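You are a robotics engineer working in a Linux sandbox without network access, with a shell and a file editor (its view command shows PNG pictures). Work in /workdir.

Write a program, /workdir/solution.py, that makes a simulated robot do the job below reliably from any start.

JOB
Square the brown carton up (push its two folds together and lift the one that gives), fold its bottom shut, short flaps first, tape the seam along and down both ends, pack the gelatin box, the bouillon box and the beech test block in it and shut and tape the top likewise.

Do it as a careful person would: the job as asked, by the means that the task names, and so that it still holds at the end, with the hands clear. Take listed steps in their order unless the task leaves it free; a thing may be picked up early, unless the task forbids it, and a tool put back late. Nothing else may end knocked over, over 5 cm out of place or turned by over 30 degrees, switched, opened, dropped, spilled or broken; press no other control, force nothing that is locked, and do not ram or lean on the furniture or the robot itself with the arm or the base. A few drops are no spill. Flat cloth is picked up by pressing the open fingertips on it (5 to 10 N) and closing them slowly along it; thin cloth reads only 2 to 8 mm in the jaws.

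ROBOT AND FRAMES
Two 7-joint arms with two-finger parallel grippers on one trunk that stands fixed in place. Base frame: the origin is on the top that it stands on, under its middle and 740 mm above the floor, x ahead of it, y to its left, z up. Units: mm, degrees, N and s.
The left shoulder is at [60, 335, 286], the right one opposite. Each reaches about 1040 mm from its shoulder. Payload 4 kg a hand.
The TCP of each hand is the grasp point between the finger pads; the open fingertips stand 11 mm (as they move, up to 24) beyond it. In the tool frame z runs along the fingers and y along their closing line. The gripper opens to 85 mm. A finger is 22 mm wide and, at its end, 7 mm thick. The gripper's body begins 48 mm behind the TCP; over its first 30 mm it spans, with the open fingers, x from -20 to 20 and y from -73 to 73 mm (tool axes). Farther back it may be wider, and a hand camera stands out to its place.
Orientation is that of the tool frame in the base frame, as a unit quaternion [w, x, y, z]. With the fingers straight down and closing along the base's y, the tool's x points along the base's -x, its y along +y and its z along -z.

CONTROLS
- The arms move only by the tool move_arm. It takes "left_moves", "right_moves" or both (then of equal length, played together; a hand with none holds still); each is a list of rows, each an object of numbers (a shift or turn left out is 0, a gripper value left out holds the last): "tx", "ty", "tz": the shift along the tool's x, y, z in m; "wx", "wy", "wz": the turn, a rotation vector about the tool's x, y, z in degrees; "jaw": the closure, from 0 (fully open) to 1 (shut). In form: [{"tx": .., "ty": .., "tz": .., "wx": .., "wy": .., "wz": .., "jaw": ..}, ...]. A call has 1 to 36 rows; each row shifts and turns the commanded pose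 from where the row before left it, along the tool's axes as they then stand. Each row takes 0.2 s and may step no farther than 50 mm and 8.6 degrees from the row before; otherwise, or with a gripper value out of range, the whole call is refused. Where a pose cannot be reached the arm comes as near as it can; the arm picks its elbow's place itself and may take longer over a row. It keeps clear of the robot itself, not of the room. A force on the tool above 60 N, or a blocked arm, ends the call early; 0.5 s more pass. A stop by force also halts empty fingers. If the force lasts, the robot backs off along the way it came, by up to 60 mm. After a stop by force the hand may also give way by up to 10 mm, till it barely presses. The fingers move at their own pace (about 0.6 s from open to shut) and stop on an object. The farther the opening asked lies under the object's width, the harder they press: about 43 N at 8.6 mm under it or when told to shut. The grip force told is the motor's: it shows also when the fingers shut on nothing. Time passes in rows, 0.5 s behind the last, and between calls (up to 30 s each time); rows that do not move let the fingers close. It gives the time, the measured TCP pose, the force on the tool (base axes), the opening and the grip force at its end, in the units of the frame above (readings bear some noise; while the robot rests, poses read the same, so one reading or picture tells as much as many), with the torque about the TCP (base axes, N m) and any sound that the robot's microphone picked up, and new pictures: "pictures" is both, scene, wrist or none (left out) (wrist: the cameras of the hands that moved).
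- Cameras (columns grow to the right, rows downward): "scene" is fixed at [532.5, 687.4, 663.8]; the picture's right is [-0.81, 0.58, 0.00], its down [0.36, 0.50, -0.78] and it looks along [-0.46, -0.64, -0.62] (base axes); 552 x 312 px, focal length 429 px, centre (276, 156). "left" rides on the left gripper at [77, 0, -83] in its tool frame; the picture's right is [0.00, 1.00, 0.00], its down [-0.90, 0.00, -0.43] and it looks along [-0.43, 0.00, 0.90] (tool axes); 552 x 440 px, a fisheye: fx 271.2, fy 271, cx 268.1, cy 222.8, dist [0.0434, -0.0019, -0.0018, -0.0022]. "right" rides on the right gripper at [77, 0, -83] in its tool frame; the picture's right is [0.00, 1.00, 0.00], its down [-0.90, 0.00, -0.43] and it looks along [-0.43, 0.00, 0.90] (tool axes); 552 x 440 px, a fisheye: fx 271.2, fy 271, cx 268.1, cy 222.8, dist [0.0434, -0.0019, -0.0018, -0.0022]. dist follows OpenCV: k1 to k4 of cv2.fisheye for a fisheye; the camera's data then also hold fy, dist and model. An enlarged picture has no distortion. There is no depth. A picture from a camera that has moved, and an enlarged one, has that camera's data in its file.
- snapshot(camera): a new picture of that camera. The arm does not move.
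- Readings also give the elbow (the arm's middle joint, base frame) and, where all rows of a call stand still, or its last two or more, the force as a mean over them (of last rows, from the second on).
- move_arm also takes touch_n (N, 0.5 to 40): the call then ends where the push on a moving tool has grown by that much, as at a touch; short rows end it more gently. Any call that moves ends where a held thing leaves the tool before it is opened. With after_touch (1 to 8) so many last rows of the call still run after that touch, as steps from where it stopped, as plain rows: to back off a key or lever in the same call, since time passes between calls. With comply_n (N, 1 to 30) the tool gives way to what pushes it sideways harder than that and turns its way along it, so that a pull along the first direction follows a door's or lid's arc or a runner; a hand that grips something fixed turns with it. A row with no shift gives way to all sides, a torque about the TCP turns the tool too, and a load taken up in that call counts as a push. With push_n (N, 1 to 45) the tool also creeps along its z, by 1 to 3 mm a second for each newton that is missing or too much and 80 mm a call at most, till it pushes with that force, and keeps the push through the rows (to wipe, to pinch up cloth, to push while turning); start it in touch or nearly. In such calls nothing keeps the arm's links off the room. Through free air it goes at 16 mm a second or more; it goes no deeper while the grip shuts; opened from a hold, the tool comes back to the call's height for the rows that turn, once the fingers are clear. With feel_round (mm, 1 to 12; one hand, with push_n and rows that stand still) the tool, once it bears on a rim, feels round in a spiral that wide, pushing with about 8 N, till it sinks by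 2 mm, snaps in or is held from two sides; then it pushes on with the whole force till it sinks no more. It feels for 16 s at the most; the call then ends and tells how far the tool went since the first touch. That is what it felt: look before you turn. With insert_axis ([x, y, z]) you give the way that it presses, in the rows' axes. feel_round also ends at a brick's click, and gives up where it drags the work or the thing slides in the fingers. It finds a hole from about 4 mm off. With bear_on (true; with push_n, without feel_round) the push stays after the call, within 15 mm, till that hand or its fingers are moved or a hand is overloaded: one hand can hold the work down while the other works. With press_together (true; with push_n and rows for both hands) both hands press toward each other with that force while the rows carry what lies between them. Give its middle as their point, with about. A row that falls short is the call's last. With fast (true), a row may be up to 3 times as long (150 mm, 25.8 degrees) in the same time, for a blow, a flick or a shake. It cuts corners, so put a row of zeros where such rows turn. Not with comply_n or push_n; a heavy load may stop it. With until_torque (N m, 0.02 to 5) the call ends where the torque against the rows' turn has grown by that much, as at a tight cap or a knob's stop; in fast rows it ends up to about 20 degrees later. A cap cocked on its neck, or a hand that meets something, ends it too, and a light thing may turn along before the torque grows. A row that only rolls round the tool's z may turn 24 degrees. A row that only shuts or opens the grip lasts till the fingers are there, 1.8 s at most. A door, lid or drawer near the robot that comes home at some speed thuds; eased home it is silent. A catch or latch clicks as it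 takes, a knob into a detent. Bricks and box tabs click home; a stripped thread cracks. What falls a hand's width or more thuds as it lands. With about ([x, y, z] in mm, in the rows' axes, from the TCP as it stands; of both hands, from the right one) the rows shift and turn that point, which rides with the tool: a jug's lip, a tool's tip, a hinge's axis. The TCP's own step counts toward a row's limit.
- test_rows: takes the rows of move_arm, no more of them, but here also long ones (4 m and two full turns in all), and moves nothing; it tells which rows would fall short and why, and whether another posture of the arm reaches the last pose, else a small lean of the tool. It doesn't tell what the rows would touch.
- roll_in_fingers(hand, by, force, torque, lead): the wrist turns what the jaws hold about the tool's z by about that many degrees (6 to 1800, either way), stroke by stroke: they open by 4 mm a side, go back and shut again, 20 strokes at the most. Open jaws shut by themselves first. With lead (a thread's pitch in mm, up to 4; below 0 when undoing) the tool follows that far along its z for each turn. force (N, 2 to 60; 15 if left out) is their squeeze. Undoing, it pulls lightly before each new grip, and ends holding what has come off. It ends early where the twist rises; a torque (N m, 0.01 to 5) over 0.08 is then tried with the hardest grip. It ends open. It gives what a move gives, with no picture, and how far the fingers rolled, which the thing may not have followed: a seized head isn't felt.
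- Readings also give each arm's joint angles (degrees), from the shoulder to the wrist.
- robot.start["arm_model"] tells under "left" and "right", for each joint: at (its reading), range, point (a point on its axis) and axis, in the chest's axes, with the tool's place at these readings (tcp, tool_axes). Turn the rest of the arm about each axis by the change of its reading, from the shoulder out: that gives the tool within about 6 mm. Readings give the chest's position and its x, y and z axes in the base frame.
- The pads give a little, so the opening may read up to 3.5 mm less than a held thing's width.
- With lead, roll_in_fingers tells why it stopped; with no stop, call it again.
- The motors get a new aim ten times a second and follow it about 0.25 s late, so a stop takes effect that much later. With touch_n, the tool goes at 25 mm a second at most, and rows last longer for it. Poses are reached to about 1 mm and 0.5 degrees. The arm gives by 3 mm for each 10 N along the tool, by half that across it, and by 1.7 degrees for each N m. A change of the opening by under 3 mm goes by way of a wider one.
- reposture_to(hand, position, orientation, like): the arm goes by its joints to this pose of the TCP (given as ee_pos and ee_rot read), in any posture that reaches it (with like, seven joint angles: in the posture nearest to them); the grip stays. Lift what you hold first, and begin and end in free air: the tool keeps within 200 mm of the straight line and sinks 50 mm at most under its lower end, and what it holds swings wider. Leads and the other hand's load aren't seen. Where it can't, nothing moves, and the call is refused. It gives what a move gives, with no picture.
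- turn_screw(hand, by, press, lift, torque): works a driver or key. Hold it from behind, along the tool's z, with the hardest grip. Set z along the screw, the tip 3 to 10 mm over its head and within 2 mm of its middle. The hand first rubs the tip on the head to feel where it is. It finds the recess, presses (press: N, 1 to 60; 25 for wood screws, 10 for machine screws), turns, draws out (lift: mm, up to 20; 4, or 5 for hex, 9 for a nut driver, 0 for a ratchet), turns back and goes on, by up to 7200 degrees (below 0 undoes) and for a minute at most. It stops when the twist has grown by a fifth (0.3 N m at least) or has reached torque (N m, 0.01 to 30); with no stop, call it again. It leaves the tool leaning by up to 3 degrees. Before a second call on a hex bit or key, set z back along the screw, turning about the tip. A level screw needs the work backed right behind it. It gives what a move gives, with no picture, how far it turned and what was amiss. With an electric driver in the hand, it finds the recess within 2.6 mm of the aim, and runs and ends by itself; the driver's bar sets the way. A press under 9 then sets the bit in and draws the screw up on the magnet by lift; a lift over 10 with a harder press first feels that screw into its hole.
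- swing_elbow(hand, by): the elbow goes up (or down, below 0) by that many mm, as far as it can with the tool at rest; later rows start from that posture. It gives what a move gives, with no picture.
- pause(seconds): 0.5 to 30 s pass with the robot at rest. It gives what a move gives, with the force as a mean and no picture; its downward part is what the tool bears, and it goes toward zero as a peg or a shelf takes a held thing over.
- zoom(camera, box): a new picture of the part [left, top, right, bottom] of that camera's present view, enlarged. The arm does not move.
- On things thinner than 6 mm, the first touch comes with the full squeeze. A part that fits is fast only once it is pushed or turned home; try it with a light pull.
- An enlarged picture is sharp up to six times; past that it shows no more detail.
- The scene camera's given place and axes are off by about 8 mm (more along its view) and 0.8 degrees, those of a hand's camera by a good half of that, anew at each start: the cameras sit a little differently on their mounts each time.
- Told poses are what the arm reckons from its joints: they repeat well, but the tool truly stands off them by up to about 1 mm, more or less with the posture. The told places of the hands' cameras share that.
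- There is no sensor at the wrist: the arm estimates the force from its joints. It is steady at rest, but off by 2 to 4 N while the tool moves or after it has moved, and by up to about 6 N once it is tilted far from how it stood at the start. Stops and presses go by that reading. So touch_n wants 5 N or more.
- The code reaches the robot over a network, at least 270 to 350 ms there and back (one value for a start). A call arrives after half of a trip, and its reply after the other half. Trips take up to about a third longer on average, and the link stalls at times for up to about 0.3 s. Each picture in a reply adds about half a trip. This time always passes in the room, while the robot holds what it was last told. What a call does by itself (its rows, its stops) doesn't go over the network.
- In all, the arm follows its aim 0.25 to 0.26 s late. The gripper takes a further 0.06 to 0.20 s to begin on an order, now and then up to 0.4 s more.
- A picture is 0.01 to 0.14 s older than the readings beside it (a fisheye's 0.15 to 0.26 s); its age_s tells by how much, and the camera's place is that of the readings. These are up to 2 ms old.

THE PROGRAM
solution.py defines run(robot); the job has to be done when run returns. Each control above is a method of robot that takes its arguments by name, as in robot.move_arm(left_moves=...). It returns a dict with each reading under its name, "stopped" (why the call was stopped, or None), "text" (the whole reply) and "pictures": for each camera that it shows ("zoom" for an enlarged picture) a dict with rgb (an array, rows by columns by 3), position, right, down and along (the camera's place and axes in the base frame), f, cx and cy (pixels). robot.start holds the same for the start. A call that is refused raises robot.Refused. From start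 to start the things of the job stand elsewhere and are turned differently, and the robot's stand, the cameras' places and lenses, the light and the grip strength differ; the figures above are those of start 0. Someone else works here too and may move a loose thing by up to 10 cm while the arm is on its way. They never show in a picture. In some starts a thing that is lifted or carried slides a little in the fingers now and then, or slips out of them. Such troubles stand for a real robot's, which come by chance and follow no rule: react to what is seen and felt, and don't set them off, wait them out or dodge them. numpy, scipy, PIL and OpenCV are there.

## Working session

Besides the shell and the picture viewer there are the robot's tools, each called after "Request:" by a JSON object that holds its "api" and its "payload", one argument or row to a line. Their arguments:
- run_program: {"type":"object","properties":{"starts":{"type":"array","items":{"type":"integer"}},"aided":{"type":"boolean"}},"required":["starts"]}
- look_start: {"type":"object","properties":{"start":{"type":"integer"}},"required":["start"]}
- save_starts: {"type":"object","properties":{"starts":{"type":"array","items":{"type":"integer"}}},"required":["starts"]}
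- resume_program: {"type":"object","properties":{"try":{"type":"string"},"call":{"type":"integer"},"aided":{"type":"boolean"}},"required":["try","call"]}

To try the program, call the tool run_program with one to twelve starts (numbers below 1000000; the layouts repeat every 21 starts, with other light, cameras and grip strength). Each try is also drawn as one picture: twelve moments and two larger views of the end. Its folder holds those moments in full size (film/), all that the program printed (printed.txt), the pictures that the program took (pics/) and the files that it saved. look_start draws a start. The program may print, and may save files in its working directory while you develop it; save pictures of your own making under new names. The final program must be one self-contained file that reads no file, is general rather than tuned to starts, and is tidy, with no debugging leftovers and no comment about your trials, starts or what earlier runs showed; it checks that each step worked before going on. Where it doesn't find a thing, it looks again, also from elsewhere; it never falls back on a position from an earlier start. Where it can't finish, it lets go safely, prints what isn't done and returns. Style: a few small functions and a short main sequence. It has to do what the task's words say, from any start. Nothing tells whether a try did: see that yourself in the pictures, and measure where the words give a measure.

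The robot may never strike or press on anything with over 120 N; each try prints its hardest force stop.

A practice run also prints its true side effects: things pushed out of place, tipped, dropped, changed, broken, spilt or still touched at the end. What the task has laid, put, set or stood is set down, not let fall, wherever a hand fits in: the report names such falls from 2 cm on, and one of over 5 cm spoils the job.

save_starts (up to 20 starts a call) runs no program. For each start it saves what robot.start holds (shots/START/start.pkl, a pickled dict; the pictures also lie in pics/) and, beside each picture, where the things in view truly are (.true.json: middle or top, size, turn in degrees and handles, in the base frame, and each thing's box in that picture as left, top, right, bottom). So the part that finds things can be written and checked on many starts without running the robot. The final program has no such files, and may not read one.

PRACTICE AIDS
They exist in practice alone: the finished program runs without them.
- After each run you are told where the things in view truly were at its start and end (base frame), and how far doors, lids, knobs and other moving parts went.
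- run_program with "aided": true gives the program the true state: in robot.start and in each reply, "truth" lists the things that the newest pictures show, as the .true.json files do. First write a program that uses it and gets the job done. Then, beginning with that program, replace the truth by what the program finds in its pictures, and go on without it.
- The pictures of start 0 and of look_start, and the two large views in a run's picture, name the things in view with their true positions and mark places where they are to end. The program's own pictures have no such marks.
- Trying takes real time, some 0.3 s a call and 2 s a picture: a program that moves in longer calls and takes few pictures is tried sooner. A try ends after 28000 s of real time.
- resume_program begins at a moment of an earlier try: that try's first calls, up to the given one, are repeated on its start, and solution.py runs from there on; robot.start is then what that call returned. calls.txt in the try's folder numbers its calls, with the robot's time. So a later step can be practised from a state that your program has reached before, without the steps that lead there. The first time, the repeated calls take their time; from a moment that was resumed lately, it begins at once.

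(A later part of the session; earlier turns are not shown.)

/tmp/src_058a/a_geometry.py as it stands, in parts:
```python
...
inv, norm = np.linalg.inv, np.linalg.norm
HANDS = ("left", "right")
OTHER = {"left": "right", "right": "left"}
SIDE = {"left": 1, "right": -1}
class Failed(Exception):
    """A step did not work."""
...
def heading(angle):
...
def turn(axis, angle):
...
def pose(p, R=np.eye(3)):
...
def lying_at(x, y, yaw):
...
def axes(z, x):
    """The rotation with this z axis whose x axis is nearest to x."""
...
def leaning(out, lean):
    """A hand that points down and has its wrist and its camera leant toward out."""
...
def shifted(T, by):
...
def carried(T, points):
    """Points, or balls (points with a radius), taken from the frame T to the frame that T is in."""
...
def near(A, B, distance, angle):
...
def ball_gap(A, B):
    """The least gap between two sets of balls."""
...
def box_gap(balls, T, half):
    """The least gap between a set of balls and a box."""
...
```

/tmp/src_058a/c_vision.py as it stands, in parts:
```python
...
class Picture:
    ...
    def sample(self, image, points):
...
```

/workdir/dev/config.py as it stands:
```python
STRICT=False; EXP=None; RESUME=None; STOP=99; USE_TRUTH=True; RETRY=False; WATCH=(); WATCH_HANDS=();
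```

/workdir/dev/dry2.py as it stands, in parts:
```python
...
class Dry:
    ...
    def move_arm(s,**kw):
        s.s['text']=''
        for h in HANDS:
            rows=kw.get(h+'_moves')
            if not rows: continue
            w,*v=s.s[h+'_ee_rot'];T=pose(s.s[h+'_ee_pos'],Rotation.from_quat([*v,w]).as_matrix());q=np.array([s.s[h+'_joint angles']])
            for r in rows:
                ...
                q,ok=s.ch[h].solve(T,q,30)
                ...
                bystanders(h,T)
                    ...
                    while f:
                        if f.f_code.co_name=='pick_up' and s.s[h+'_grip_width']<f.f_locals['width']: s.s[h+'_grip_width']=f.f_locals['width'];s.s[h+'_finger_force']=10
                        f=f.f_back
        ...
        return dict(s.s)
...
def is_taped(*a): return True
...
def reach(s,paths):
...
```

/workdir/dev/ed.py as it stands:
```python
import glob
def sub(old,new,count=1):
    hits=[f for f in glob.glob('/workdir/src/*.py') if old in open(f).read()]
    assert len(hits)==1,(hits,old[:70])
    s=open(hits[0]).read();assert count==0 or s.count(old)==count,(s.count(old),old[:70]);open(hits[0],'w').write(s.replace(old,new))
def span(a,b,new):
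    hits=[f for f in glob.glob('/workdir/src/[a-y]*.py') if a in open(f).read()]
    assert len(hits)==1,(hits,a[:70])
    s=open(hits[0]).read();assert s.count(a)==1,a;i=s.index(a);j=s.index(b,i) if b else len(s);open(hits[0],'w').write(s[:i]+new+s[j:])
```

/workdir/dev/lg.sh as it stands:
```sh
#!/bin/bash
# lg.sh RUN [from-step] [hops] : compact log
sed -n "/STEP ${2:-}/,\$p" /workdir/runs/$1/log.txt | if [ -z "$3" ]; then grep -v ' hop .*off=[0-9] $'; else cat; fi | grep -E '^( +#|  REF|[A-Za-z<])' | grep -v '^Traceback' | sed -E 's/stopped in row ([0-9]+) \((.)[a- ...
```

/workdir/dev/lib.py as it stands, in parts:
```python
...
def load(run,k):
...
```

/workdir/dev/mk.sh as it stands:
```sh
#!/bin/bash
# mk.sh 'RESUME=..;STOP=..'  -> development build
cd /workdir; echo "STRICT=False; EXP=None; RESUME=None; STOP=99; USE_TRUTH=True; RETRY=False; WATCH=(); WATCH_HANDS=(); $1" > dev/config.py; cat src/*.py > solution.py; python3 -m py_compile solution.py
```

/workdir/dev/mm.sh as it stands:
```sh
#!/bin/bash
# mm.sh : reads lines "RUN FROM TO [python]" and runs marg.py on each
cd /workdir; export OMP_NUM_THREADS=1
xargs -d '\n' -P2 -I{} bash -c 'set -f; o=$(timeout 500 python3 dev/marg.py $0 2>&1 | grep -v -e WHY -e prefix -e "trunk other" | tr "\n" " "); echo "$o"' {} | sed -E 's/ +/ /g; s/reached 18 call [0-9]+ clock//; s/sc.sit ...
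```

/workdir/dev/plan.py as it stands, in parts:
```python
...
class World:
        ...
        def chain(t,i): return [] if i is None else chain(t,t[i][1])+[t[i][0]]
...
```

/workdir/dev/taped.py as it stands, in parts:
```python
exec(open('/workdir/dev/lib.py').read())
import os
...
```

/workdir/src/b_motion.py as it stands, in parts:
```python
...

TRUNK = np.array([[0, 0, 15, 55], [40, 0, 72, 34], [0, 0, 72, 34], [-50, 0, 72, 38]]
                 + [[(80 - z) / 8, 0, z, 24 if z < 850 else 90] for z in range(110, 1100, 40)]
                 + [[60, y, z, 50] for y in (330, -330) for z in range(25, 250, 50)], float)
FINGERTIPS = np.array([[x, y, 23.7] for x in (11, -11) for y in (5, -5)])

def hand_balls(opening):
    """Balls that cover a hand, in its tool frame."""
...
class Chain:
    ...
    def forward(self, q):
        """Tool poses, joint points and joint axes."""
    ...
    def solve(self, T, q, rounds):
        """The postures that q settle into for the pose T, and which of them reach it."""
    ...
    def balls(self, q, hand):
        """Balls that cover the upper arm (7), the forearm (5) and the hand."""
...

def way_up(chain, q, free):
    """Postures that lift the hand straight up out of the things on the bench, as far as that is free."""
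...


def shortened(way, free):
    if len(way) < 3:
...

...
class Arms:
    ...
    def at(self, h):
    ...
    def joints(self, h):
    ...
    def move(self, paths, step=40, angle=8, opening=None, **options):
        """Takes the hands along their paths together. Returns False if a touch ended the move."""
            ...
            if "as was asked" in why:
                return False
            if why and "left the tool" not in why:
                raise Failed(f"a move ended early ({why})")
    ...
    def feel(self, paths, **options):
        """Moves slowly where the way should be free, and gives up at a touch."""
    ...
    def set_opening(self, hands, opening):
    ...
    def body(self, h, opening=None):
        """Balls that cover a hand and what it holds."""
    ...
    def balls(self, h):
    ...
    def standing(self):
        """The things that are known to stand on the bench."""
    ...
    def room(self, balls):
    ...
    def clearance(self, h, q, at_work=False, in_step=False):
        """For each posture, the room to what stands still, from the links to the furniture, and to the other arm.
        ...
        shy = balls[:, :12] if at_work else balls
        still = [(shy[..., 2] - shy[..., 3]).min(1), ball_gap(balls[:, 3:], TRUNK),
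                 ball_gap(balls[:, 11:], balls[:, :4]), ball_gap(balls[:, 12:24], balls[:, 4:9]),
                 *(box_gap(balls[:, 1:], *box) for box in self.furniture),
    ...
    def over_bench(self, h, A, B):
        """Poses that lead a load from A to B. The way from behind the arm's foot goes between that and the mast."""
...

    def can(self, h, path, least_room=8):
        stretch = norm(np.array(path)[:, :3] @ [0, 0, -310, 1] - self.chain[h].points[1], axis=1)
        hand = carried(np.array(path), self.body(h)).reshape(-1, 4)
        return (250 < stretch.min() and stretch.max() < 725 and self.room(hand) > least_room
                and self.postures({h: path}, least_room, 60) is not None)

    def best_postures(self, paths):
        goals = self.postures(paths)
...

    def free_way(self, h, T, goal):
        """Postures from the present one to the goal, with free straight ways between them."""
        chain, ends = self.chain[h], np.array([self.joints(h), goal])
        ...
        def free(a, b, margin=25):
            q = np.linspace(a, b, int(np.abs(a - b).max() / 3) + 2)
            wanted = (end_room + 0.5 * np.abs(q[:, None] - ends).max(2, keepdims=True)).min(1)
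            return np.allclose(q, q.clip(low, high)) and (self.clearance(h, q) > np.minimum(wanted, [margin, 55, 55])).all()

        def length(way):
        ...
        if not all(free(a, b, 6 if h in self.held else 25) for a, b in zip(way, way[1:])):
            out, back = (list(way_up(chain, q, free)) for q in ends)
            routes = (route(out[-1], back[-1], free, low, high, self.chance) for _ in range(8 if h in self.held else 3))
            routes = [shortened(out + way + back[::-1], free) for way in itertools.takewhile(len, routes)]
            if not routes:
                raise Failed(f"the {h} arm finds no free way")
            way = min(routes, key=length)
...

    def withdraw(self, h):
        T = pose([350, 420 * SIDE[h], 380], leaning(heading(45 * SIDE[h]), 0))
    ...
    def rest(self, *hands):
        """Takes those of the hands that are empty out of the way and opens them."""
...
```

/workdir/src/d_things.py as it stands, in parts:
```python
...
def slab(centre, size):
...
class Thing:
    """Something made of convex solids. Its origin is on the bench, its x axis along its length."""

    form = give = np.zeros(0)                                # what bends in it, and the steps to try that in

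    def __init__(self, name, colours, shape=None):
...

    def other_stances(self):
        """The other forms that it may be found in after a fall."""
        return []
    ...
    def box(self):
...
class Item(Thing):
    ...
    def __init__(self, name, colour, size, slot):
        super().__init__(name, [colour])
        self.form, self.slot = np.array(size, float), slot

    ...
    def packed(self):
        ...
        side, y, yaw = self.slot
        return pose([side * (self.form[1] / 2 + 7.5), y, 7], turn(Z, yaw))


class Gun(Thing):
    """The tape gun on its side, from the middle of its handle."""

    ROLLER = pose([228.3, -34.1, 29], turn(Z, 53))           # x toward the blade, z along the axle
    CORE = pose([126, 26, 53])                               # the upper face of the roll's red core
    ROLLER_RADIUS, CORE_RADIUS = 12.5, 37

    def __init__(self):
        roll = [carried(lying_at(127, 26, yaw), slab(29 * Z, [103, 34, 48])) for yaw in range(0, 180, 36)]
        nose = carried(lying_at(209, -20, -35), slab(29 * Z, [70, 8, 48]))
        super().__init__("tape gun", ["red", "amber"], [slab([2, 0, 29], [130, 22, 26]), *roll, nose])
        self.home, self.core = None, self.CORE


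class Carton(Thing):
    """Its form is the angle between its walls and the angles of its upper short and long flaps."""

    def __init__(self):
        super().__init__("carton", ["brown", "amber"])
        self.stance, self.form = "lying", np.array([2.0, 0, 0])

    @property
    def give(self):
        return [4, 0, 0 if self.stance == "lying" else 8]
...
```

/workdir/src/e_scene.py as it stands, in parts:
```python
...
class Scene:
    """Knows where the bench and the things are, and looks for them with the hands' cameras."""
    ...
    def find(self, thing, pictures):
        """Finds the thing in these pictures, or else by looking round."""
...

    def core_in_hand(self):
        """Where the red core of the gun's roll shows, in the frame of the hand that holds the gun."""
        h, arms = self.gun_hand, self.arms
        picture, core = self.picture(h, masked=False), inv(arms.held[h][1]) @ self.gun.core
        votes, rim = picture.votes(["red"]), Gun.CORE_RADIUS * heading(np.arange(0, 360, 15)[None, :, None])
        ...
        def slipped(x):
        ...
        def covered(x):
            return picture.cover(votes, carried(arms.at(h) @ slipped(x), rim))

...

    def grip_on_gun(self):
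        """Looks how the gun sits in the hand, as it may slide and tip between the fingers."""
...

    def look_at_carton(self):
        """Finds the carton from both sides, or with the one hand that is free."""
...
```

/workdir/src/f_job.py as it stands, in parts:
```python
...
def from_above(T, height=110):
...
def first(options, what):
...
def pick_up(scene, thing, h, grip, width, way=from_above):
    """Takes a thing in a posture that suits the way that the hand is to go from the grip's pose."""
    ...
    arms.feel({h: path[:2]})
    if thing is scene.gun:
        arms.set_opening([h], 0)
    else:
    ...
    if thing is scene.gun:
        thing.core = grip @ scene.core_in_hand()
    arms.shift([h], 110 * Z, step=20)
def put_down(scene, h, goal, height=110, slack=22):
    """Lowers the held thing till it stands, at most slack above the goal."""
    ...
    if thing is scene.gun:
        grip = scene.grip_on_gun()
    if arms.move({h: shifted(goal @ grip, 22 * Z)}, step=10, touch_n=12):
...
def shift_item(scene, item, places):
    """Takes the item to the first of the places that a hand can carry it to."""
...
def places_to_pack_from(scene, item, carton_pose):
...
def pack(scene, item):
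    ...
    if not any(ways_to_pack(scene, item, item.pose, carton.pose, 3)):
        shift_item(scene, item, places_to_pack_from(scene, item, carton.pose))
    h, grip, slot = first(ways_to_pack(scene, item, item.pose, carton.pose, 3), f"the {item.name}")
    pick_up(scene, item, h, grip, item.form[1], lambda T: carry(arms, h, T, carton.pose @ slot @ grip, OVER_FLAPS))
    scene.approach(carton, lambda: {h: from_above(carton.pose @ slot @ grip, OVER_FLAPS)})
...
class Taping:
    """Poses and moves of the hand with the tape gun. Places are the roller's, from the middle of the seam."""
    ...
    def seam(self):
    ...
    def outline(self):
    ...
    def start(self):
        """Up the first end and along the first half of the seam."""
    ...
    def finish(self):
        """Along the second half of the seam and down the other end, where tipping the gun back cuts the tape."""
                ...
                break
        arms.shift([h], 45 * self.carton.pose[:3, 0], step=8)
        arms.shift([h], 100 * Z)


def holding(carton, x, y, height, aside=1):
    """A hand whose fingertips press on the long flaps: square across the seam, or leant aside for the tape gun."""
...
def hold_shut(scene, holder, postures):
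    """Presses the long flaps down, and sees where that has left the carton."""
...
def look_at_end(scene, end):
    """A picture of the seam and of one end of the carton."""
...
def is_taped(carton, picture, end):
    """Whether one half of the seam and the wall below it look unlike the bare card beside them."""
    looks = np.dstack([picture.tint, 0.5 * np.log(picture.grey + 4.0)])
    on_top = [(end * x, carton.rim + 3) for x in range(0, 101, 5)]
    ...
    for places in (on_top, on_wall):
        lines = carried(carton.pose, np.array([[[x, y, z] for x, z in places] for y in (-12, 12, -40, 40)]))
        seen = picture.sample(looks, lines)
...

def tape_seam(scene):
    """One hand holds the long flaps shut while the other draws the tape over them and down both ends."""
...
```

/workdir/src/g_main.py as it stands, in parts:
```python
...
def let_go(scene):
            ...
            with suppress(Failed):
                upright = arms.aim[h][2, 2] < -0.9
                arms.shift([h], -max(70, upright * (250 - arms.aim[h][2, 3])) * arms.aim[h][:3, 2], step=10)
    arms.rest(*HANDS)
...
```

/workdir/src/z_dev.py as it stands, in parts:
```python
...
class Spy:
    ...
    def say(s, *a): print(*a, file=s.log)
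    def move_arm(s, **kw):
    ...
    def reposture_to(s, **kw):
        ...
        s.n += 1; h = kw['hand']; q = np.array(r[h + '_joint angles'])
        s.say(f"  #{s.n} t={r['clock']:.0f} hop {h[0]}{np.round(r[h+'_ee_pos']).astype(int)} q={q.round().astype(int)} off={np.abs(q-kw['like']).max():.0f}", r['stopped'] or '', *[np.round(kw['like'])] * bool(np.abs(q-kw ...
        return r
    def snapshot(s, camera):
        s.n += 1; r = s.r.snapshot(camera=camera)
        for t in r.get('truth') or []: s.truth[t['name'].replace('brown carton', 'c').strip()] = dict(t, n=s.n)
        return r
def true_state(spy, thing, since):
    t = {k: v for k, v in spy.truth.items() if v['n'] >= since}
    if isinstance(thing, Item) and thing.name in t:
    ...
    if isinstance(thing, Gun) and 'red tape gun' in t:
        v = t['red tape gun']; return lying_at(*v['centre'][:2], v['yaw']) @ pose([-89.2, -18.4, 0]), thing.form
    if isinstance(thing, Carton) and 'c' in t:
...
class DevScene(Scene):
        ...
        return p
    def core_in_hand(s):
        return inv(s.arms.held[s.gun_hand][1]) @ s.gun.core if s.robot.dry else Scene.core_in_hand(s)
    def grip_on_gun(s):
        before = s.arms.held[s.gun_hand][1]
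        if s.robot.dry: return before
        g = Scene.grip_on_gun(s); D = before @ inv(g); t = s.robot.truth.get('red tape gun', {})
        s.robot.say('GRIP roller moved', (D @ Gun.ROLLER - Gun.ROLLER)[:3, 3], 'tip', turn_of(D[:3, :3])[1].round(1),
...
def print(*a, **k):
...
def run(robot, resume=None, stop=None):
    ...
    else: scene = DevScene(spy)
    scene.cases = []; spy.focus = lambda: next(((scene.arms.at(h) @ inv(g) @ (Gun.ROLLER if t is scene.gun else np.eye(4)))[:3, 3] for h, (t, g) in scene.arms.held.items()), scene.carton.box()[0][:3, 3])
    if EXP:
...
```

View /tmp/v.png

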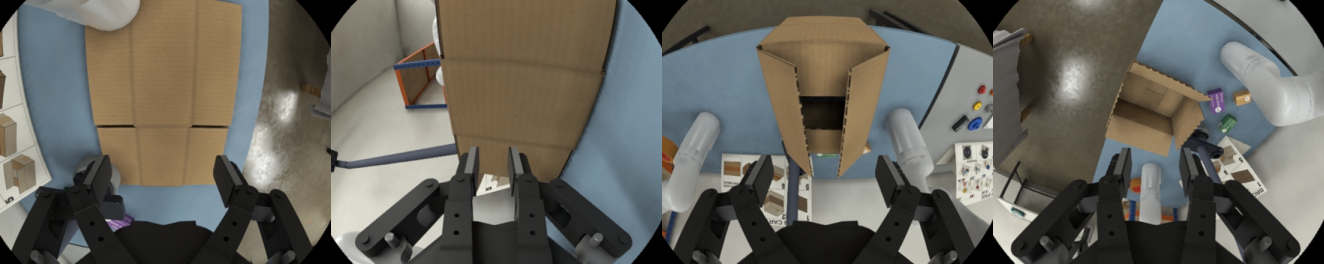

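```bash
cd /workdir; cat > /tmp/e.py <<'E'
import sys;sys.path.insert(0,'/workdir/dev')
from ed import *
# --- motion
sub('''    def free_way(self, h, T, goal):
        """Postures from the present one to the goal, with free straight ways between them."""''','''    def free_way(self, h, T, goal, shyness=1.0):
        """Postures from the present one to the goal, with free straight ways between them, if need be narrow ones."""''')
sub('''            wanted = (end_room + 0.5 * np.abs(q[:, None] - ends).max(2, keepdims=True)).min(1)
            return np.allclose(q, q.clip(low, high)) and (self.clearance(h, q) > np.minimum(wanted, [margin, 55, 55])).all()''',
'''            from_ends = (end_room + shyness / 2 * np.abs(q[:, None] - ends).max(2, keepdims=True)).min(1)
            wanted = np.minimum(from_ends, shyness * np.array([margin, 55, 55]))
            return np.allclose(q, q.clip(low, high)) and (self.clearance(h, q) > wanted).all()''')
sub('''            if not routes:
                raise''','''            if not routes and shyness > 0.3:
                return self.free_way(h, T, goal, shyness / 2)
            if not routes:
                raise''')
span('''def way_up(''','''def shortened''','''def way_out(chain, q, shifts, free):
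    """Postures that take the hand through these shifts from where q has it, as far as that is free."""
    T = chain.forward(q[None])[0][0]
    yield q
    for shift in shifts:
        (further,), (reached,) = chain.solve(shifted(T, shift), q[None], 10)
        if not reached or not free(q, further):
            return
        yield (q := further)


''')
sub('''            out, back = (list(way_up(chain, q, free)) for q in ends)
''','''            out, back = (list(way_out(chain, q, np.outer(np.arange(40, 340 - z, 40), Z), free))
                         for q, z in zip(ends, chain.forward(ends)[0][:, 2, 3]))
''')
sub('''    def withdraw(self, h):''','''    def draw_back(self, h, distance):
        """Draws a hand back along its fingers, as far as the arm has room."""
        def free(a, b):
            before, after = self.clearance(h, np.array([a, b]), True)
            return (after > np.minimum(before - 1, 20)).all()

        shifts = np.outer(np.arange(10, distance + 1, 10), -self.aim[h][:3, 2])
        steps = len(list(way_out(self.chain[h], self.joints(h), shifts, free))) - 1
        self.shift([h], steps * shifts[0], step=10)

    def withdraw(self, h):''')
sub('''                upright = arms.aim[h][2, 2] < -0.9
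                arms.shift([h], -max(70, upright * (250 - arms.aim[h][2, 3])) * arms.aim[h][:3, 2], step=10)''',
'''                upright = arms.aim[h][2, 2] < -0.9
                arms.draw_back(h, max(70, upright * (250 - arms.aim[h][2, 3])))''')
span('''TRUNK = np.array''','''FINGERTIPS =''','''FOOT = {h: np.array([[60, 330 * SIDE[h], z, 50.0] for z in range(25, 250, 50)]) for h in HANDS}
MAST = [[(80 - z) / 8, 0, z, 24 if z < 850 else 90] for z in range(110, 1100, 40)]
TRUNK = np.vstack([[0, 0, 15, 55], [40, 0, 72, 34], [0, 0, 72, 34], [-50, 0, 72, 38], MAST, *FOOT.values()])
''')
sub('''ball_gap(balls[:, 3:], TRUNK),
''','''ball_gap(balls[:, 3:], TRUNK), ball_gap(balls, FOOT[OTHER[h]]) - 32,
''')
# --- things
span('''class Gun(Thing):''','''class Carton''','''class Gun(Thing):
    """The tape gun on its side, from the middle of its handle. Its form is 1 with the side plate down, else -1."""

    ROLLER = pose([228.3, -34.1, 29], turn(Z, 53))           # x toward the blade, z along the axle
    ROLLER_RADIUS, CORE_RADIUS, HANDLE = 12.5, 37, 22
    give = np.zeros(1)

    def __init__(self):
        super().__init__("tape gun", ["red", "amber"], [1])
        roll = [carried(lying_at(127, 26, yaw), slab(29 * Z, [103, 34, 48])) for yaw in range(0, 180, 36)]
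        nose = carried(lying_at(209, -20, -35), slab(29 * Z, [70, 8, 48]))
        self.shape = np.array([slab([2, 0, 29], [130, self.HANDLE, 26]), *roll, nose])
        self.core = pose([126, 26, 53])                      # the upper face of the roll's red core
        self.home = None

    def solids(self, form):
        return self.shape * [1, form[0], 1]

    def other_stances(self):
        return [-self.form] if self.fell else []


''')
span('''    form = give = np.zeros(0)''','''    def other_stances(self):
        """The other''','''    def __init__(self, name, colours, form):
        self.name, self.colours, self.form = name, colours, np.array(form, float)
        self.pose, self.fell = None, False

''')
sub('''    """Something made of convex solids. Its origin is on the bench, its x axis along its length."""''','''    """Something made of convex solids. Its origin is on the bench, its x axis along its length.

    Each kind has solids(form), and in give the steps in which a picture may change its form.
    """''')
sub('''        super().__init__(name, [colour])
        self.form, self.slot = np.array(size, float), slot''','''        super().__init__(name, [colour], size)
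        self.slot = slot''')
sub('''        super().__init__("carton", ["brown", "amber"])
        self.stance, self.form = "lying", np.array([2.0, 0, 0])''','''        super().__init__("carton", ["brown", "amber"], [2, 0, 0])
        self.stance, self.taped_as = "lying", None''')
sub('''side * (self.form[1] / 2 + 7.5), y, 7]''','''side * (self.form[1] / 2 + 8) + 4, y, 7]''')
# --- scene
sub('''    def core_in_hand(self):''','''    def core_in_hand(self, h):''')
sub('''        h, arms = self.gun_hand, self.arms
        picture, core = self.picture(h, masked=False), inv(arms.held[h][1]) @ self.gun.core''','''        picture, core = self.picture(h, masked=False), inv(self.arms.held[h][1]) @ self.gun.core''')
sub('''carried(arms.at(h) @ slipped(x), rim))''','''carried(self.arms.at(h) @ slipped(x), rim))''')
span('''    def grip_on_gun(self):''','''    def look_at_carton''','''    def grip_on_gun(self, h):
        """Looks how the gun sits in the hand, as it may slide and tip between the fingers."""
        grip = self.gun.core @ inv(self.core_in_hand(h))
        self.arms.held[h] = self.gun, grip
        return grip

''')
sub('''    def core_in_hand(s):
        return inv(s.arms.held[s.gun_hand][1]) @ s.gun.core if s.robot.dry else Scene.core_in_hand(s)
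    def grip_on_gun(s):''','''    def core_in_hand(s, h):
        return inv(s.arms.held[h][1]) @ s.gun.core if s.robot.dry else Scene.core_in_hand(s, h)
    def grip_on_gun(s, h):''')
sub('Scene.grip_on_gun(s)','Scene.grip_on_gun(s, h)')
sub('scene.core_in_hand()','scene.core_in_hand(h)')
sub('scene.grip_on_gun()','scene.grip_on_gun(h)',0)
# --- job
sub('''        shift_item(scene, item, places_to_pack_from(scene, item, carton.pose))
''','''        shift_item(scene, item, places_to_pack_from(scene, item, carton.pose))
        arms.rest(*HANDS)
''')
sub('''        arms.shift([h], 45 * self.carton.pose[:3, 0], step=8)
        arms.shift([h], 100 * Z)
''','''
    def lift_off(self):
        """Away from the carton, and so far that the tape tears if it is not cut."""
        roller = inv(self.seam()) @ self.arms.at(self.h) @ inv(self.grip) @ Gun.ROLLER
        self.arms.shift([self.h], (roller[2, 3] < 0) * np.sign(roller[0, 3]) * 35 * self.carton.pose[:3, 0], step=8)
        self.arms.shift([self.h], 150 * Z, step=20)
''')
span('''        lines = carried(carton.pose, np.array([[[x, y, z] for x, z in places]''','''            return False
    return True''','''        lines = carried(carton.pose, np.array([[[x, y, z] for x, z in places] for y in (-10, 10, -40, 40)]))
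        seen = picture.sample(looks, lines)
        if np.median(norm(seen[:2] - seen[2:], axis=2)) < 0.06:
''')
sub('''    looks = np.dstack([picture.tint, 0.5 * np.log(picture.grey + 4.0)])''','''    looks = cv2.blur(np.dstack([picture.tint, 0.5 * np.log(picture.grey + 4.0)]), (3, 3))''')
span('''def tape_seam(scene):''','','''def gun_grips(scene, options):
    """Those grips, each a lean and a place on the handle, with which the gun can be taken where it lies."""
    arms, gun = scene.arms, scene.gun
    for lean, x in options:
        grip = pose([x, 0, 31], leaning(X, -lean))
        hand = carried(gun.pose @ grip, hand_balls(Gun.HANDLE + 12))
        clear = all(box_gap(hand, *thing.box()) > -3 for thing in arms.standing() if thing is not gun)
        if clear and arms.can(scene.gun_hand, from_above(gun.pose @ grip)):
            yield grip


def pick_up_gun(scene, grip, work):
    """Takes the gun, if possible in a posture that the arm can keep on its way to the work's path and along it."""
    arms, h, down = scene.arms, scene.gun_hand, from_above(scene.gun.pose @ grip)
    onward = arms.over_bench(h, down[0], work[0]) + work
    if not arms.can(h, down + onward, 0):
        onward = []
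    pick_up(scene, scene.gun, h, grip, Gun.HANDLE, lambda T: from_above(T) + onward)


def hand_over(arms, giver, taker, grip):
    arms.set_opening([taker], 0)
    if not arms.grips(taker):
        raise Failed("the other hand missed the tape gun")
    arms.held[taker] = arms.held.pop(giver)[0], grip
    arms.set_opening([giver], 60)


def turn_gun_over(scene):
    """The other hand takes the hanging gun by the end of its handle and turns it round for a new grip."""
    arms, h, helper = scene.arms, scene.gun_hand, OTHER[scene.gun_hand]
    hanging, grip = pose([180, 160 * SIDE[h], 300], axes(X, -Z)), arms.held[h][1]
    tail = [pose([-40, 0, 29], axes(X, -Z) @ turn(Z, angle)) for angle in (0, 90, 180)]
    turning, away = [hanging @ T for T in tail], hanging @ grip @ pose(-110 * Z)
    arms.set_opening([helper], 60)
    arms.reach({h: [hanging @ grip, away]})
    arms.reach({helper: from_above(turning[0], 70) + turning})
    arms.feel({helper: turning[0]})
    hand_over(arms, h, helper, tail[0])
    arms.move({h: away})
    arms.move({helper: turning})
    arms.feel({h: hanging @ grip})
    hand_over(arms, helper, h, grip)
    scene.gun.form = -scene.gun.form
    arms.shift([helper], 70 * Z)
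    arms.rest(helper)


def put_gun_back(scene):
    """Lays the gun where it was found, with its side plate down."""
    arms, gun, h = scene.arms, scene.gun, scene.gun_hand
    arms.rest(*HANDS)
    if h not in arms.held:
        grips = gun_grips(scene, itertools.product((25, 0, 45, -15, 60), (28, 0)))
        grip = first((grip for grip in grips if arms.can(h, from_above(gun.home @ grip))), "the tape gun")
        pick_up_gun(scene, grip, from_above(gun.home @ grip))
    if gun.form[0] < 0:
        turn_gun_over(scene)
    put_down(scene, h, gun.home)


def fetch_gun(scene):
    def grips():
        options = (45, 28), (45, 8), (52, -10), (58, -24), (68, -24), (25, 28)
        return (grip for grip in gun_grips(scene, options) if scene.arms.can(scene.gun_hand, Taping(scene, grip).outline()))

    scene.arms.rest(*HANDS)
    if scene.gun.form[0] < 0 or next(grips(), None) is None:
        put_gun_back(scene)
    taping = Taping(scene, first(grips(), "the tape gun"))
    pick_up_gun(scene, taping.grip, taping.outline())
    return taping


def draw_tape(scene):
    """One hand holds the long flaps shut while the other draws the tape over them and down both ends."""
    arms, carton, h, holder = scene.arms, scene.carton, scene.gun_hand, OTHER[scene.gun_hand]
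    taping, ahead, beside = fetch_gun(scene), (62, 0, -16), (15, -55, -5)
    postures = arms.best_postures({h: taping.outline(), holder: [holding(carton, *hold) for hold in 4 * [ahead] + 5 * [beside]]})
    hold_shut(scene, holder, postures)
    arms.reach({h: taping.outline()}, postures)
    try:
        taping.grip = scene.grip_on_gun(h)
        taping.start()
        arms.shift([holder], 40 * Z, step=6)
        arms.move({holder: [holding(carton, 50, -58, 35), holding(carton, 15, -55, 12)]}, step=15, opening=17)
        arms.move({holder: holding(carton, *beside)}, step=4)
        taping.grip = scene.grip_on_gun(h)
        taping.finish()
        carton.taped_as = carton.stance
    finally:
        taping.lift_off()
    arms.move({holder: holding(carton, 15, -60, 60)}, step=10)


def tape_seam(scene):
    carton, gun = scene.carton, scene.gun
    if carton.taped_as != carton.stance:
        draw_tape(scene)
    if scene.arms.held or gun.form[0] < 0 or not near(gun.pose, gun.home, 30, 15):
        put_gun_back(scene)
    pictures = {end: look_at_end(scene, end) for end in (-1, 1)}
    scene.find(carton, list(pictures.values()))
    if not all(is_taped(carton, picture, end) for end, picture in pictures.items()):
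        carton.taped_as = None
        raise Failed("the tape does not lie along the seam and down both ends")
''')
E
python3 /tmp/e.py; dev/mk.sh '';export OMP_NUM_THREADS=1; sed -i "s/if f.f_code.co_name=='pick_up' and/if f.f_code.co_name=='hand_over' and r['jaw']==1: s.s[h+'_grip_width']=22;s.s[h+'_finger_force']=40\n                        if f.f_code.co_name=='pick_up' and/" dev/dry2.py; printf '%s\n' '057_start22 10 11 sc.gun.form*=-1' '057_start25 10 11 sc.gun.form*=-1;sc.gun.pose=lying_at(0,150,20)' '057_start35 10 11 sc.gun.form*=-1;sc.gun.pose=lying_at(300,-250,20)' '057_start39 11 12' '057_start40 3 4' '057_start23 1 5' | dev/mm.sh
```

```text
start22 sc.gun.form*=-1 reached 11 call 262 clock 786  10turn.l:j6r111 [10tap l25 z272 27s] [10tap l45 z400 17s] 
start35 sc.gun.form*=-1;sc.gun.pose=lying_at(300,-250,20) FAILED 10 tape the bottom Failed('no arm can reach the tape gun') reached 10 call 172 clock 530  
start39 reached 12 call 281 clock 874  near11cr-bee:3 
start25 sc.gun.form*=-1;sc.gun.pose=lying_at(0,150,20) reached 11 call 321 clock 916  10turn.l:j6r112 10turn.r:r-3T@6 [10tap l25 z272 19s] [10tap l45 z439 36s] 
start40 reached 4 call 76 clock 256  
start23 reached 5 call 86 clock 223  [1gel l20 z140 14s] 
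```

```bash
cd /workdir; cat > /tmp/e.py <<'E'
import sys;sys.path.insert(0,'/workdir/dev')
from ed import *
span('''def put_gun_back(scene):''','''def fetch_gun''','''def put_gun_back(scene):
    """Lays the gun where it was found, with its side plate down. Where one grip does not do, it takes two."""
    arms, gun, h = scene.arms, scene.gun, scene.gun_hand
    for goals in [gun.home, shifted(gun.home, 110 * SIDE[h] * Y)], [gun.home]:
        arms.rest(*HANDS)
        goal = gun.home
        if h not in arms.held:
            grips = list(gun_grips(scene, itertools.product((25, 0, 45, -15, 60), (28, 0))))
            goal, grip = first(((T, grip) for T in goals for grip in grips if arms.can(h, from_above(T @ grip))), "the tape gun")
            pick_up_gun(scene, grip, from_above(goal @ grip))
        if gun.form[0] < 0:
            turn_gun_over(scene)
        put_down(scene, h, goal)
        if goal is gun.home:
            return


''')
sub('''    if thing is scene.gun:
        thing.core =''','''    if thing is scene.gun and thing.form[0] > 0:
        thing.core =''')
sub('''np.round(kw['like'])] * bool(np.abs(q-kw['like']).max() > 10))
''','''np.round(kw['like'])] * bool(np.abs(q-kw['like']).max() > 10))
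        sc = s.__dict__.get('scene')
        if sc and h in sc.arms.held and not r['stopped']:
            kind = ('gun' if sc.carton.taped_as == 'upright' else '') if sc.arms.held[h][0] is sc.gun else 'item' * (sc.step > 12)
            if kind in DROP and np.random.rand() < DROP[kind]:
                del DROP[kind]; s.say('SIMULATED DROP', kind, 'tilt', np.degrees(np.arccos((sc.arms.chain[h].forward(q[None])[0][0] @ inv(sc.arms.held[h][1]))[2, 2] * .99999)).round())
                r = s.move_arm(**{h + '_moves': [dict(jaw=1 - (r[h + '_grip_width'] + 16) / 85)] * 4})
''')
sub("    scene.cases = []; spy","    spy.scene = scene; scene.cases = []; spy")
sub("v = t['red tape gun']; return","v = t['red tape gun']; thing.fell and spy.say('TRUE GUN', v); return")
E
python3 /tmp/e.py; sed -i 's/STRICT=False; /STRICT=True; DROP={}; /' dev/mk.sh; dev/mk.sh '';export OMP_NUM_THREADS=1; printf '%s\n'  '057_start35 10 11 sc.gun.form*=-1;sc.gun.pose=lying_at(300,-250,20)' '057_start22 10 11 sc.gun.pose=lying_at(180,200,-40)' | dev/mm.sh; ls -d runs/036* runs/042* | tr '\n' ' '; time (ls -d runs/036* runs/042* | sed 's/runs.//; s/$/ 1 99/' | head -10 | dev/mm.sh)
```

```text
FAILED 10 tape the bottom Failed('out of reach for the right arm') reached 10 call 181 clock 549  
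start22 sc.gun.pose=lying_at(180,200,-40) reached 11 call 248 clock 759  [10tap l15 z141 7s] [10tap l25 z141 2s] [10tap l45 z421 15s] 
runs/036_start0 runs/036_start12 runs/036_start14 runs/036_start16 runs/036_start19 runs/036_start2 runs/036_start3 runs/036_start9 runs/042_start1 runs/042_start10 runs/042_start11 runs/042_start13 runs/042_start15 runs/042_start17 runs/042_start18 runs/042_start4 runs/042_start5 runs/042_start6 runs/042_start7 runs/042_start8 
Still running in the background as job /tmp/bash_jobs.1000/263302681dda (pid 13528).
```

```bash
cat /tmp/bash_jobs.1000/263302681dda/stdout | tail -n +4; ps aux | grep marg | grep -v -e grep -e xargs -e 'bash -c' -e timeout | awk '{print $3,$10,$12,$13,$14}'
```

```text
start14  1075  5push.r:r3F4@11 6squa.l:j4r22 10pick.r:r-1F4@12 [10tap r45 z468 35s] 11roll.r:r-2tap@11 [13gel l0 z265 16s] 14pick.l:r5T@19 [17tap r45 z441 31s] 
start16  992  2pick.l:r0T@10 2put_.l:r1T@10 [2bou l20 z142 13s] [3bee r20 z145 14s] [10tap l45 z400 23s] 14pick.l:r4T@13 [14bou l0 z260 12s] [15bee r10 z269 18s] [17tap l45 z379 20s] near7hl-tap:6 
_start0 FAILED 1 move the gelatin box out of the way Failed('no arm can reach a free place for the gelatin box') reached 1 call 20 clock 69  
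start19  1056  [3bee l0 z162 17s] [10tap l45 z439 37s] [13gel l10 z277 10s] [17tap l45 z347 32s] near11cr-bou:2 
_start3 FAILED 4 bring the carton within reach Failed('no arm can reach the flat carton') reached 4 call 83 clock 205  [1gel l0 z140 16s] [2bou l0 z177 14s] near2hl-tap:6 
_start2  1066  [1gel l20 z140 14s] [2bou l20 z142 12s] 6squa.l:j4r22 10pick.r:j1r31 [10tap r58 z450 45s] [14bou l0 z279 8s] [15bee l0 z271 12s] 17pick.r:j1r31 [17tap r58 z377 46s] 
_start9  1020  [1gel l0 z140 15s] 7roll.l:r-3tap@11 [10tap l45 z400 21s] [15bee l0 z265 16s] [17tap l45 z326 21s] near7hl-tap:-7 
start10 FAILED 4 bring the carton within reach Failed('no arm can reach the flat carton') reached 4 call 79 clock 200  2pick.r:r6T@9 2put_.r:r6T@9 
_start1 FAILED 13 pack the gelatin box Failed('no arm can reach a free place for the gelatin box') reached 13 call 220 clock 617  [10tap l45 z400 16s] near7hl-tap:0 
```

```bash
cd /workdir; cat > /tmp/b.py <<'E'
exec(open('/workdir/dev/lib.py').read())
ok=[];bad=[]
for f in glob.glob('/workdir/runs/05[5-7]*/log.txt'):
    run=f.split('/')[3]
    try: a=load(run,int(sorted(glob.glob(f'/workdir/runs/{run}/state*'))[-1][-6:-4])).arms
    except Exception: continue
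    for l in open(f):
        m=re.search(r' hop (.)\[.*?\] q=\[(.*?)\]',l) or re.search(r'REFUSED (.)\w+ \[.*?\] \[(.*?)\]',l)
        if m:
            h={'l':'left','r':'right'}[m[1]];q=np.array(m[2].split(),float);B=a.chain[h].balls(q[None],hand_balls(50))[0]
            g=[ball_gap(B[i:i+1],FOOT[OTHER[h]]) for i in range(len(B))]
            (bad if 'REF' in l else ok).append((round(min(g)),int(np.argmin(g)),round(ball_gap(B[3:],FOOT[h])),round(ball_gap(B[3:],TRUNK[:-10])),run[-2:],tuple(a.chain[h].forward(q[None])[0][0,:3,3].round().astype(int).tolist())))
print('ok other',sorted(ok)[:14]);print('ok own',sorted(ok,key=lambda x:x[2])[:5]);print('ok mast',sorted(ok,key=lambda x:x[3])[:6]);print('bad',len(bad),sorted(set(bad))[:24])
E
python3 /tmp/b.py
```

```text
ok other [(17, 18, 147, 119, '22', (4, -210, 144)), (20, 14, 154, 109, '25', (-5, 217, 188)), (21, 17, 154, 31, '27', (105, -223, 145)), (22, 14, 154, 106, '39', (-10, 214, 185)), (24, 14, 154, 110, '26', (-4, 211, 189)), (25, 14, 154, 106, '28', (-6, 210, 185)), (25, 17, 153, 32, '27', (74, -211, 144)), (28, 17, 154, 52, '27', (151, -240, 147)), (28, 23, 144, 203, '40', (225, -293, 151)), (34, 18, 154, 113, '37', (80, -180, 142)), (36, 22, 148, 103, '23', (-34, 221, 136)), (39, 14, 163, 26, '40', (-28, 205, 186)), (39, 22, 149, 103, '23', (-25, 214, 149)), (40, 22, 149, 102, 't2', (-31, 215, 148))]
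ok own [(422, 14, 30, 117, '14', (34, 215, 88)), (423, 12, 45, 168, '40', (116, 175, 186)), (421, 22, 50, 67, '40', (-55, -202, 162)), (550, 0, 51, 301, '35', (202, 303, 142)), (512, 16, 52, 229, '25', (195, -232, 102))]
ok mast [(410, 6, 159, -17, '33', (535, 106, 656)), (218, 14, 148, 3, '25', (-180, 95, 144)), (310, 14, 117, 9, '22', (68, -101, 141)), (359, 6, 156, 10, '33', (253, 223, 892)), (213, 14, 145, 10, '39', (-177, 97, 147)), (144, 23, 155, 11, '12', (-148, 124, 147))]
bad 45 [(32, 22, 146, 113, '23', (-33, 222, 144)), (33, 22, 146, 113, 't2', (-33, 222, 144)), (33, 22, 148, 108, 't2', (-28, 220, 145)), (38, 22, 147, 108, 't2', (-35, 218, 145)), (38, 22, 148, 106, '23', (-24, 213, 143)), (46, 22, 160, 66, '30', (31, -178, 146)), (236, 12, 149, 220, '14', (244, 263, 457)), (268, 16, 161, 242, '14', (235, 185, 477)), (398, 6, 157, 73, '33', (3, 261, 1113)), (412, 6, 149, 70, '33', (93, 37, 1068)), (421, 12, 170, 162, '14', (260, 157, 632)), (503, 16, 170, 265, '14', (337, 178, 695)), (550, 0, 173, 41, '14', (211, 167, 810)), (553, 0, 172, 330, '26', (275, 528, 212)), (554, 0, 171, 339, '25', (260, 528, 185)), (556, 0, 152, 411, '27', (756, 251, 438)), (556, 0, 172, 227, '14', (355, 142, 814)), (556, 0, 173, 190, '14', (349, 106, 913)), (556, 0, 173, 202, '14', (403, 183, 801)), (556, 0, 173, 205, '14', (351, 126, 871))]
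```

```bash
cd /workdir; cat > /tmp/e.py <<'E'
import sys;sys.path.insert(0,'/workdir/dev')
from ed import *
sub(''' ball_gap(balls, FOOT[OTHER[h]]) - 32,''','')
span('''    def can(self''','''    def best_postures''','''    def can(self, h, path, least_room=8):
        stretch = norm(np.array(path)[:, :3] @ [0, 0, -310, 1] - self.chain[h].points[1], axis=1)
        hand, guard = (carried(np.array(path), balls).reshape(-1, 4) for balls in (self.body(h), GUARD))
        return (250 < stretch.min() and stretch.max() < 725 and ball_gap(guard, FOOT[OTHER[h]]) > 0
                and self.room(hand) > least_room and self.postures({h: path}, least_room, 60) is not None)

''')
sub('''FINGERTIPS = ''','''GUARD = np.array([[0, 0, -110, 106.0]])          # the robot keeps this ball round a hand off the other arm's foot
FINGERTIPS = ''')
E
python3 /tmp/e.py; dev/mk.sh ''; export OMP_NUM_THREADS=1; (ls -d runs/036* runs/042* | sed 's/runs.//; s/$/ 1 99/' | dev/mm.sh > /tmp/all.txt 2>&1 &) ; python3 dev/marg.py 057_start35 10 11 'sc.gun.form*=-1;sc.gun.pose=lying_at(300,-250,20)'; grep -A12 Traceback /tmp/log.txt | head -0
```

```text
start35 sc.gun.form*=-1;sc.gun.pose=lying_at(300,-250,20) WHY right runs 0 stretch [489. 524. 559. 593.]
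   prefix [(1, 61), (2, 44), (3, 22), (4, 0)]
FAILED 10 tape the bottom Failed('out of reach for the right arm')
reached 10 call 181 clock 549 real 2
  
```

```bash
cd /workdir; sleep 420; cat /tmp/all.txt
```

```text
(no output)
```

```bash
cd /workdir; cat > /tmp/b.py <<'E'
exec(open('/workdir/dev/lib.py').read())
for run in ('057_start22','057_start25','057_start35'):
    sc=load(run,10);a=sc.arms;h=sc.gun_hand;o=OTHER[h]
    a.reply[o+'_joint angles']=a.postures({o:[pose([350,420*SIDE[o],380],leaning(heading(45*SIDE[o]),0))]})[o]
    for lean in (0,25,45):
        grip=pose([28,0,31],leaning(X,-lean));a.held={h:(sc.gun,grip)}
        print(run[-2:],lean,[y for y in range(-180,180,30) for T in [pose([180,160*SIDE[h],300],axes(heading(y*SIDE[h]),-Z))@grip] if a.can(h,[T,T@pose(-100*Z)])])
E
OMP_NUM_THREADS=1 python3 /tmp/b.py; sleep 200; cat /tmp/all.txt
```

```text
22 0 [-120, 30, 60]
22 25 [-180, 0, 30, 60]
22 45 [-180, -120, -90, 0, 30, 60]
25 0 [-180, -120, 30, 60]
25 25 [-180, 0, 30, 60]
25 45 [-180, -120, 0, 30, 60]
35 0 [-180, -120, 30, 60]
35 25 [-180, 30, 60]
35 45 [-180, -120, -90, 0, 30, 60]
start12  1081  [3bee r0 z145 13s] [10tap l45 z431 37s] [14bou l10 z257 15s] [17tap l45 z360 33s] near6hr-bee:5 near11cr-bee:-1 
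_start0  996  1pick.l:r3F4@7 [10tap l45 z431 17s] [14bou r0 z271 11s] [17tap l45 z350 22s] near7hl-tap:-1 
start14  1073  5push.r:r3F4@11 6squa.l:j4r22 10pick.r:r-1F4@12 [10tap r45 z468 35s] 11roll.r:r-2tap@11 [13gel l0 z265 16s] 14pick.l:r5T@19 [17tap r45 z441 31s] 
start16  1036  2pick.l:r0T@10 2put_.l:r1T@10 [3bee r20 z145 14s] [10tap l45 z400 19s] [13gel l20 z257 15s] [15bee r10 z261 20s] [17tap l45 z355 23s] near7hl-tap:6 
start19  1062  [3bee l0 z162 16s] [10tap l45 z439 39s] [14bou r0 z318 6s] [17tap l45 z389 34s] near11cr-bou:2 
_start2  1088  [1gel l20 z140 14s] 6squa.l:j4r22 10pick.r:j1r31 [10tap r58 z450 39s] [14bou r10 z258 17s] [15bee l0 z266 12s] 17pick.r:j1r31 [17tap r58 z377 49s] 
_start9  1032  [1gel l0 z140 15s] [3bee l35 z145 15s] 7roll.l:r-3tap@11 [10tap l45 z400 19s] [17tap l45 z347 20s] near7hl-tap:-7 
_start3  1072  [1gel l0 z140 14s] [2bou l0 z176 13s] [10tap l45 z439 36s] [14bou l0 z260 18s] [17tap l45 z354 32s] near2hl-tap:6 near6hr-bee:5 near11cr-bee:-1 near14hl-tap:0 
start10  1060  2pick.r:r6T@9 2put_.r:r6T@9 [10tap l45 z442 38s] 14pick.r:r-1T@9 [15bee r0 z277 12s] [17tap l45 z371 30s] near6hr-bee:5 near11cr-bee:-1 
start11  1022  [10tap l45 z400 20s] [13gel l20 z254 15s] [14bou r0 z270 9s] [15bee l0 z264 16s] [17tap l45 z409 21s] near7hl-tap:2 
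start13 FAILED 4 bring the carton within reach Failed('no arm can reach the flat carton') reached 4 call 84 clock 212  
start15  999  [2bou l0 z142 15s] [10tap l45 z400 18s] [14bou l0 z256 17s] [17tap l45 z350 24s] near7hl-tap:0 
_start1 FAILED 13 pack the gelatin box Failed('no arm can reach a free place for the gelatin box') reached 13 call 224 clock 624  [2bou l35 z142 14s] [10tap l45 z400 18s] near7hl-tap:0 
start17  1055  2pick.r:j6r8 [3bee l0 z145 12s] [10tap l45 z439 36s] 14pick.r:r-1T@9 [14bou r0 z271 10s] [15bee r0 z268 12s] [17tap l45 z388 32s] near6hr-bee:5 near11cr-bee:-1 
start18  1081  [1gel l20 z140 17s] [2bou r0 z142 13s] [10tap l45 z439 38s] 14pick.r:r-1T@9 [14bou r0 z273 10s] [15bee r0 z270 13s] [17tap l45 z367 33s] near6hr-bee:5 near11cr-bee:-1 
_start4 FAILED 4 bring the carton within reach Failed('no arm can reach the flat carton') reached 4 call 75 clock 193  
_start6  1032  2put_.l:r-1T@29 [2bou l20 z142 15s] [10tap l45 z409 18s] [14bou l0 z258 13s] [17tap l45 z341 26s] near7hl-tap:-1 
_start5  1055  [10tap l45 z439 37s] 14pick.r:r-1T@9 [15bee r0 z269 13s] [17tap l45 z375 31s] near6hr-bee:5 near11cr-bee:-1 
_start8 FAILED 4 bring the carton within reach Failed('no arm can reach the flat carton') reached 4 call 85 clock 213  [2bou r0 z142 16s] 
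_start7  1076  [2bou r0 z142 15s] [10tap l45 z444 38s] 14pick.r:r-1T@9 [14bou r0 z270 10s] [15bee r0 z273 11s] [17tap l45 z350 34s] near6hr-bee:5 near11cr-bee:-1 
```

```bash
cd /workdir; cat > /tmp/b.py <<'E'
exec(open('/workdir/dev/lib.py').read())
R=[]
for f in glob.glob('/workdir/runs/05[5-7]*/log.txt'):
    run=f.split('/')[3];Q={}
    try: a=load(run,int(sorted(glob.glob(f'/workdir/runs/{run}/state*'))[-1][-6:-4])).arms
    except Exception: continue
    for l in open(f):
        m=re.search(r' hop (.)\[.*?\] q=\[(.*?)\]',l) or re.search(r'REFUSED (.)\w+ \[.*?\] \[(.*?)\]',l)
        if m:
            h={'l':'left','r':'right'}[m[1]];q=np.array(m[2].split(),float);B=a.chain[h].balls(q[None],hand_balls(50))[0]
            if 'REF' not in l: Q[h]=B
            T=a.chain[h].forward(q[None])[0][0];g=ball_gap(carried(T,GUARD),FOOT[OTHER[h]])
            if g<8 and OTHER[h] in Q:
                foot=(inv(T)@[60,-330*SIDE[h],T[2,3]+110,1])[:2]
                R.append(f"{'REF' if 'REF' in l else 'ok '} {run[-2:]} g{g:.0f} foot{foot.round()} z{T[2,3]:.0f} arm{ball_gap(B[3:],Q[OTHER[h]]):.0f} lean{np.degrees(np.arccos(-T[2,2]*.9999)):.0f}")
print('; '.join(sorted(set(R))).replace('.','').replace('  ',' '))
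E
python3 /tmp/b.py; dev/lg.sh 057_start23 2 1 | grep -m1 -B5 -A9 REFUSED | cut -c1-140;  dev/lg.sh 057_start30 1 1 | grep -m1 -B2 -A4 'REFUSED.*-178' | cut -c1-140; grep -m1 'out of reach' runs/057_start23/log.txt
```

```text
REF 23 g-11 foot[-142  10] z144 arm22 lean1; REF 23 g-7 foot[-140  42] z143 arm27 lean1; REF 30 g3 foot[-153  27] z146 arm10 lean1; REF t2 g-10 foot[-140  28] z145 arm23 lean1; REF t2 g-10 foot[-142  10] z144 arm22 lean1; REF t2 g-6 foot[-145  26] z145 arm27 lean1; ok 12 g3 foot[-115 -82] z189 arm27 lean1; ok 22 g-20 foot[ -25 -131] z144 arm30 lean1; ok 23 g-0 foot[-142  62] z131 arm42 lean2; ok 23 g-6 foot[-139  44] z149 arm26 lean2; ok 23 g-7 foot[-119  81] z152 arm30 lean3; ok 23 g-8 foot[-143  28] z136 arm29 lean2; ok 23 g4 foot[-135  74] z159 arm34 lean2; ok 25 g-5 foot[ 36 127] z188 arm12 lean1; ok 25 g7 foot[-141 -79] z136 arm24 lean1; ok 26 g-2 foot[ 40 129] z189 arm16 lean1; ok 26 g8 foot[-142 -79] z138 arm26 lean1; ok 27 g-2 foot[ -95 -114] z144 arm49 lean36; ok 27 g-2 foot[-92 121] z140 arm45 lean1; ok 27 g-3 foot[ -80 -127] z147 arm49 lean35; ok 27 g-7 foot[ -92 -111] z145 arm47 lean35; ok 28 g-2 foot[ 39 132] z185 arm19 lean1; ok 28 g6 foot[-139 -78] z143 arm26 lean1; ok 33 g1 foot[-138  62] z149 arm32 lean11; ok 33 g2 foot[-116 -83] z183 arm32 lean1; ok 33 g6 foot[ 29 157] z142 arm11 lean21; ok 33 g7 foot[-91 132] z140 arm50 lean21; ok 37 g-2 foot[ 16 -151] z142 arm48 lean1; ok 37 g4 foot[-119 -103] z144 arm55 lean1; ok 39 g-3 foot[ 33 132] z185 arm12 lean1; ok 39 g-4 foot[ 50 -139] z144 arm11 lean20; ok t2 g-5 foot[-141  43] z148 arm28 lean1; ok t2 g5 foot[-137  75] z154 arm38 lean2
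 #47 t=164 r[62.2 137.5 31.] F[-1 2 0] w=46.7/0
 #48 t=166 r[62.1 137.5 31.3] F[0 1 2] w=44.5/5
 #49 t=168 r[62.2 137.5 31.8] F[0 1 2] w=43.1/14
 #50 t=170 r[62.5 137. 141.4] F[-1 1 -2] w=43.1/14
 #51 t=173 hop r[11 146 188] q=[67 41 -57 90 42 72 8] off=1 
 REFUSED right [-32. 224. 142.] [69. 64. -76. 74. 61. 85. 87.] 
 #52 t=177 hop r[-16 187 168] q=[69 52 -65 82 50 78 48] off=2 
 REFUSED right [-32. 224. 142.] [69. 64. -76. 74. 61. 85. 87.] 
 #53 t=179 hop r[-25 206 157] q=[69 57 -69 78 55 80 68] off=3 
 REFUSED right [-32. 224. 142.] [69. 64. -76. 74. 61. 85. 87.] 
 #54 t=181 hop r[-30 215 150] q=[69 60 -71 76 57 82 78] off=3 
 REFUSED right [-32. 224. 142.] [69. 64. -76. 74. 61. 85. 87.] 
 #55 t=183 r[-30.1 217.1 147.7] F[0 0 -1] w=43.1/14 right hand out of reach, approached as far as the arm can: row 2 (row 2: the arm would m
MISHAP a move ended early (out of reach). set_aside shift_item put_down reach travel <genexpr> glide glide glide glide feel move
 #56 t=185 l[350. 420.4 450.4] F[-1 1 -2] w=85.1/0
  #55 t=183 r[-30.1 217.1 147.7] F[ 0  0 -1] w=43.1/14 right hand out of reach, approached as far as the arm can: row 2 (row 2: the arm would mee
```

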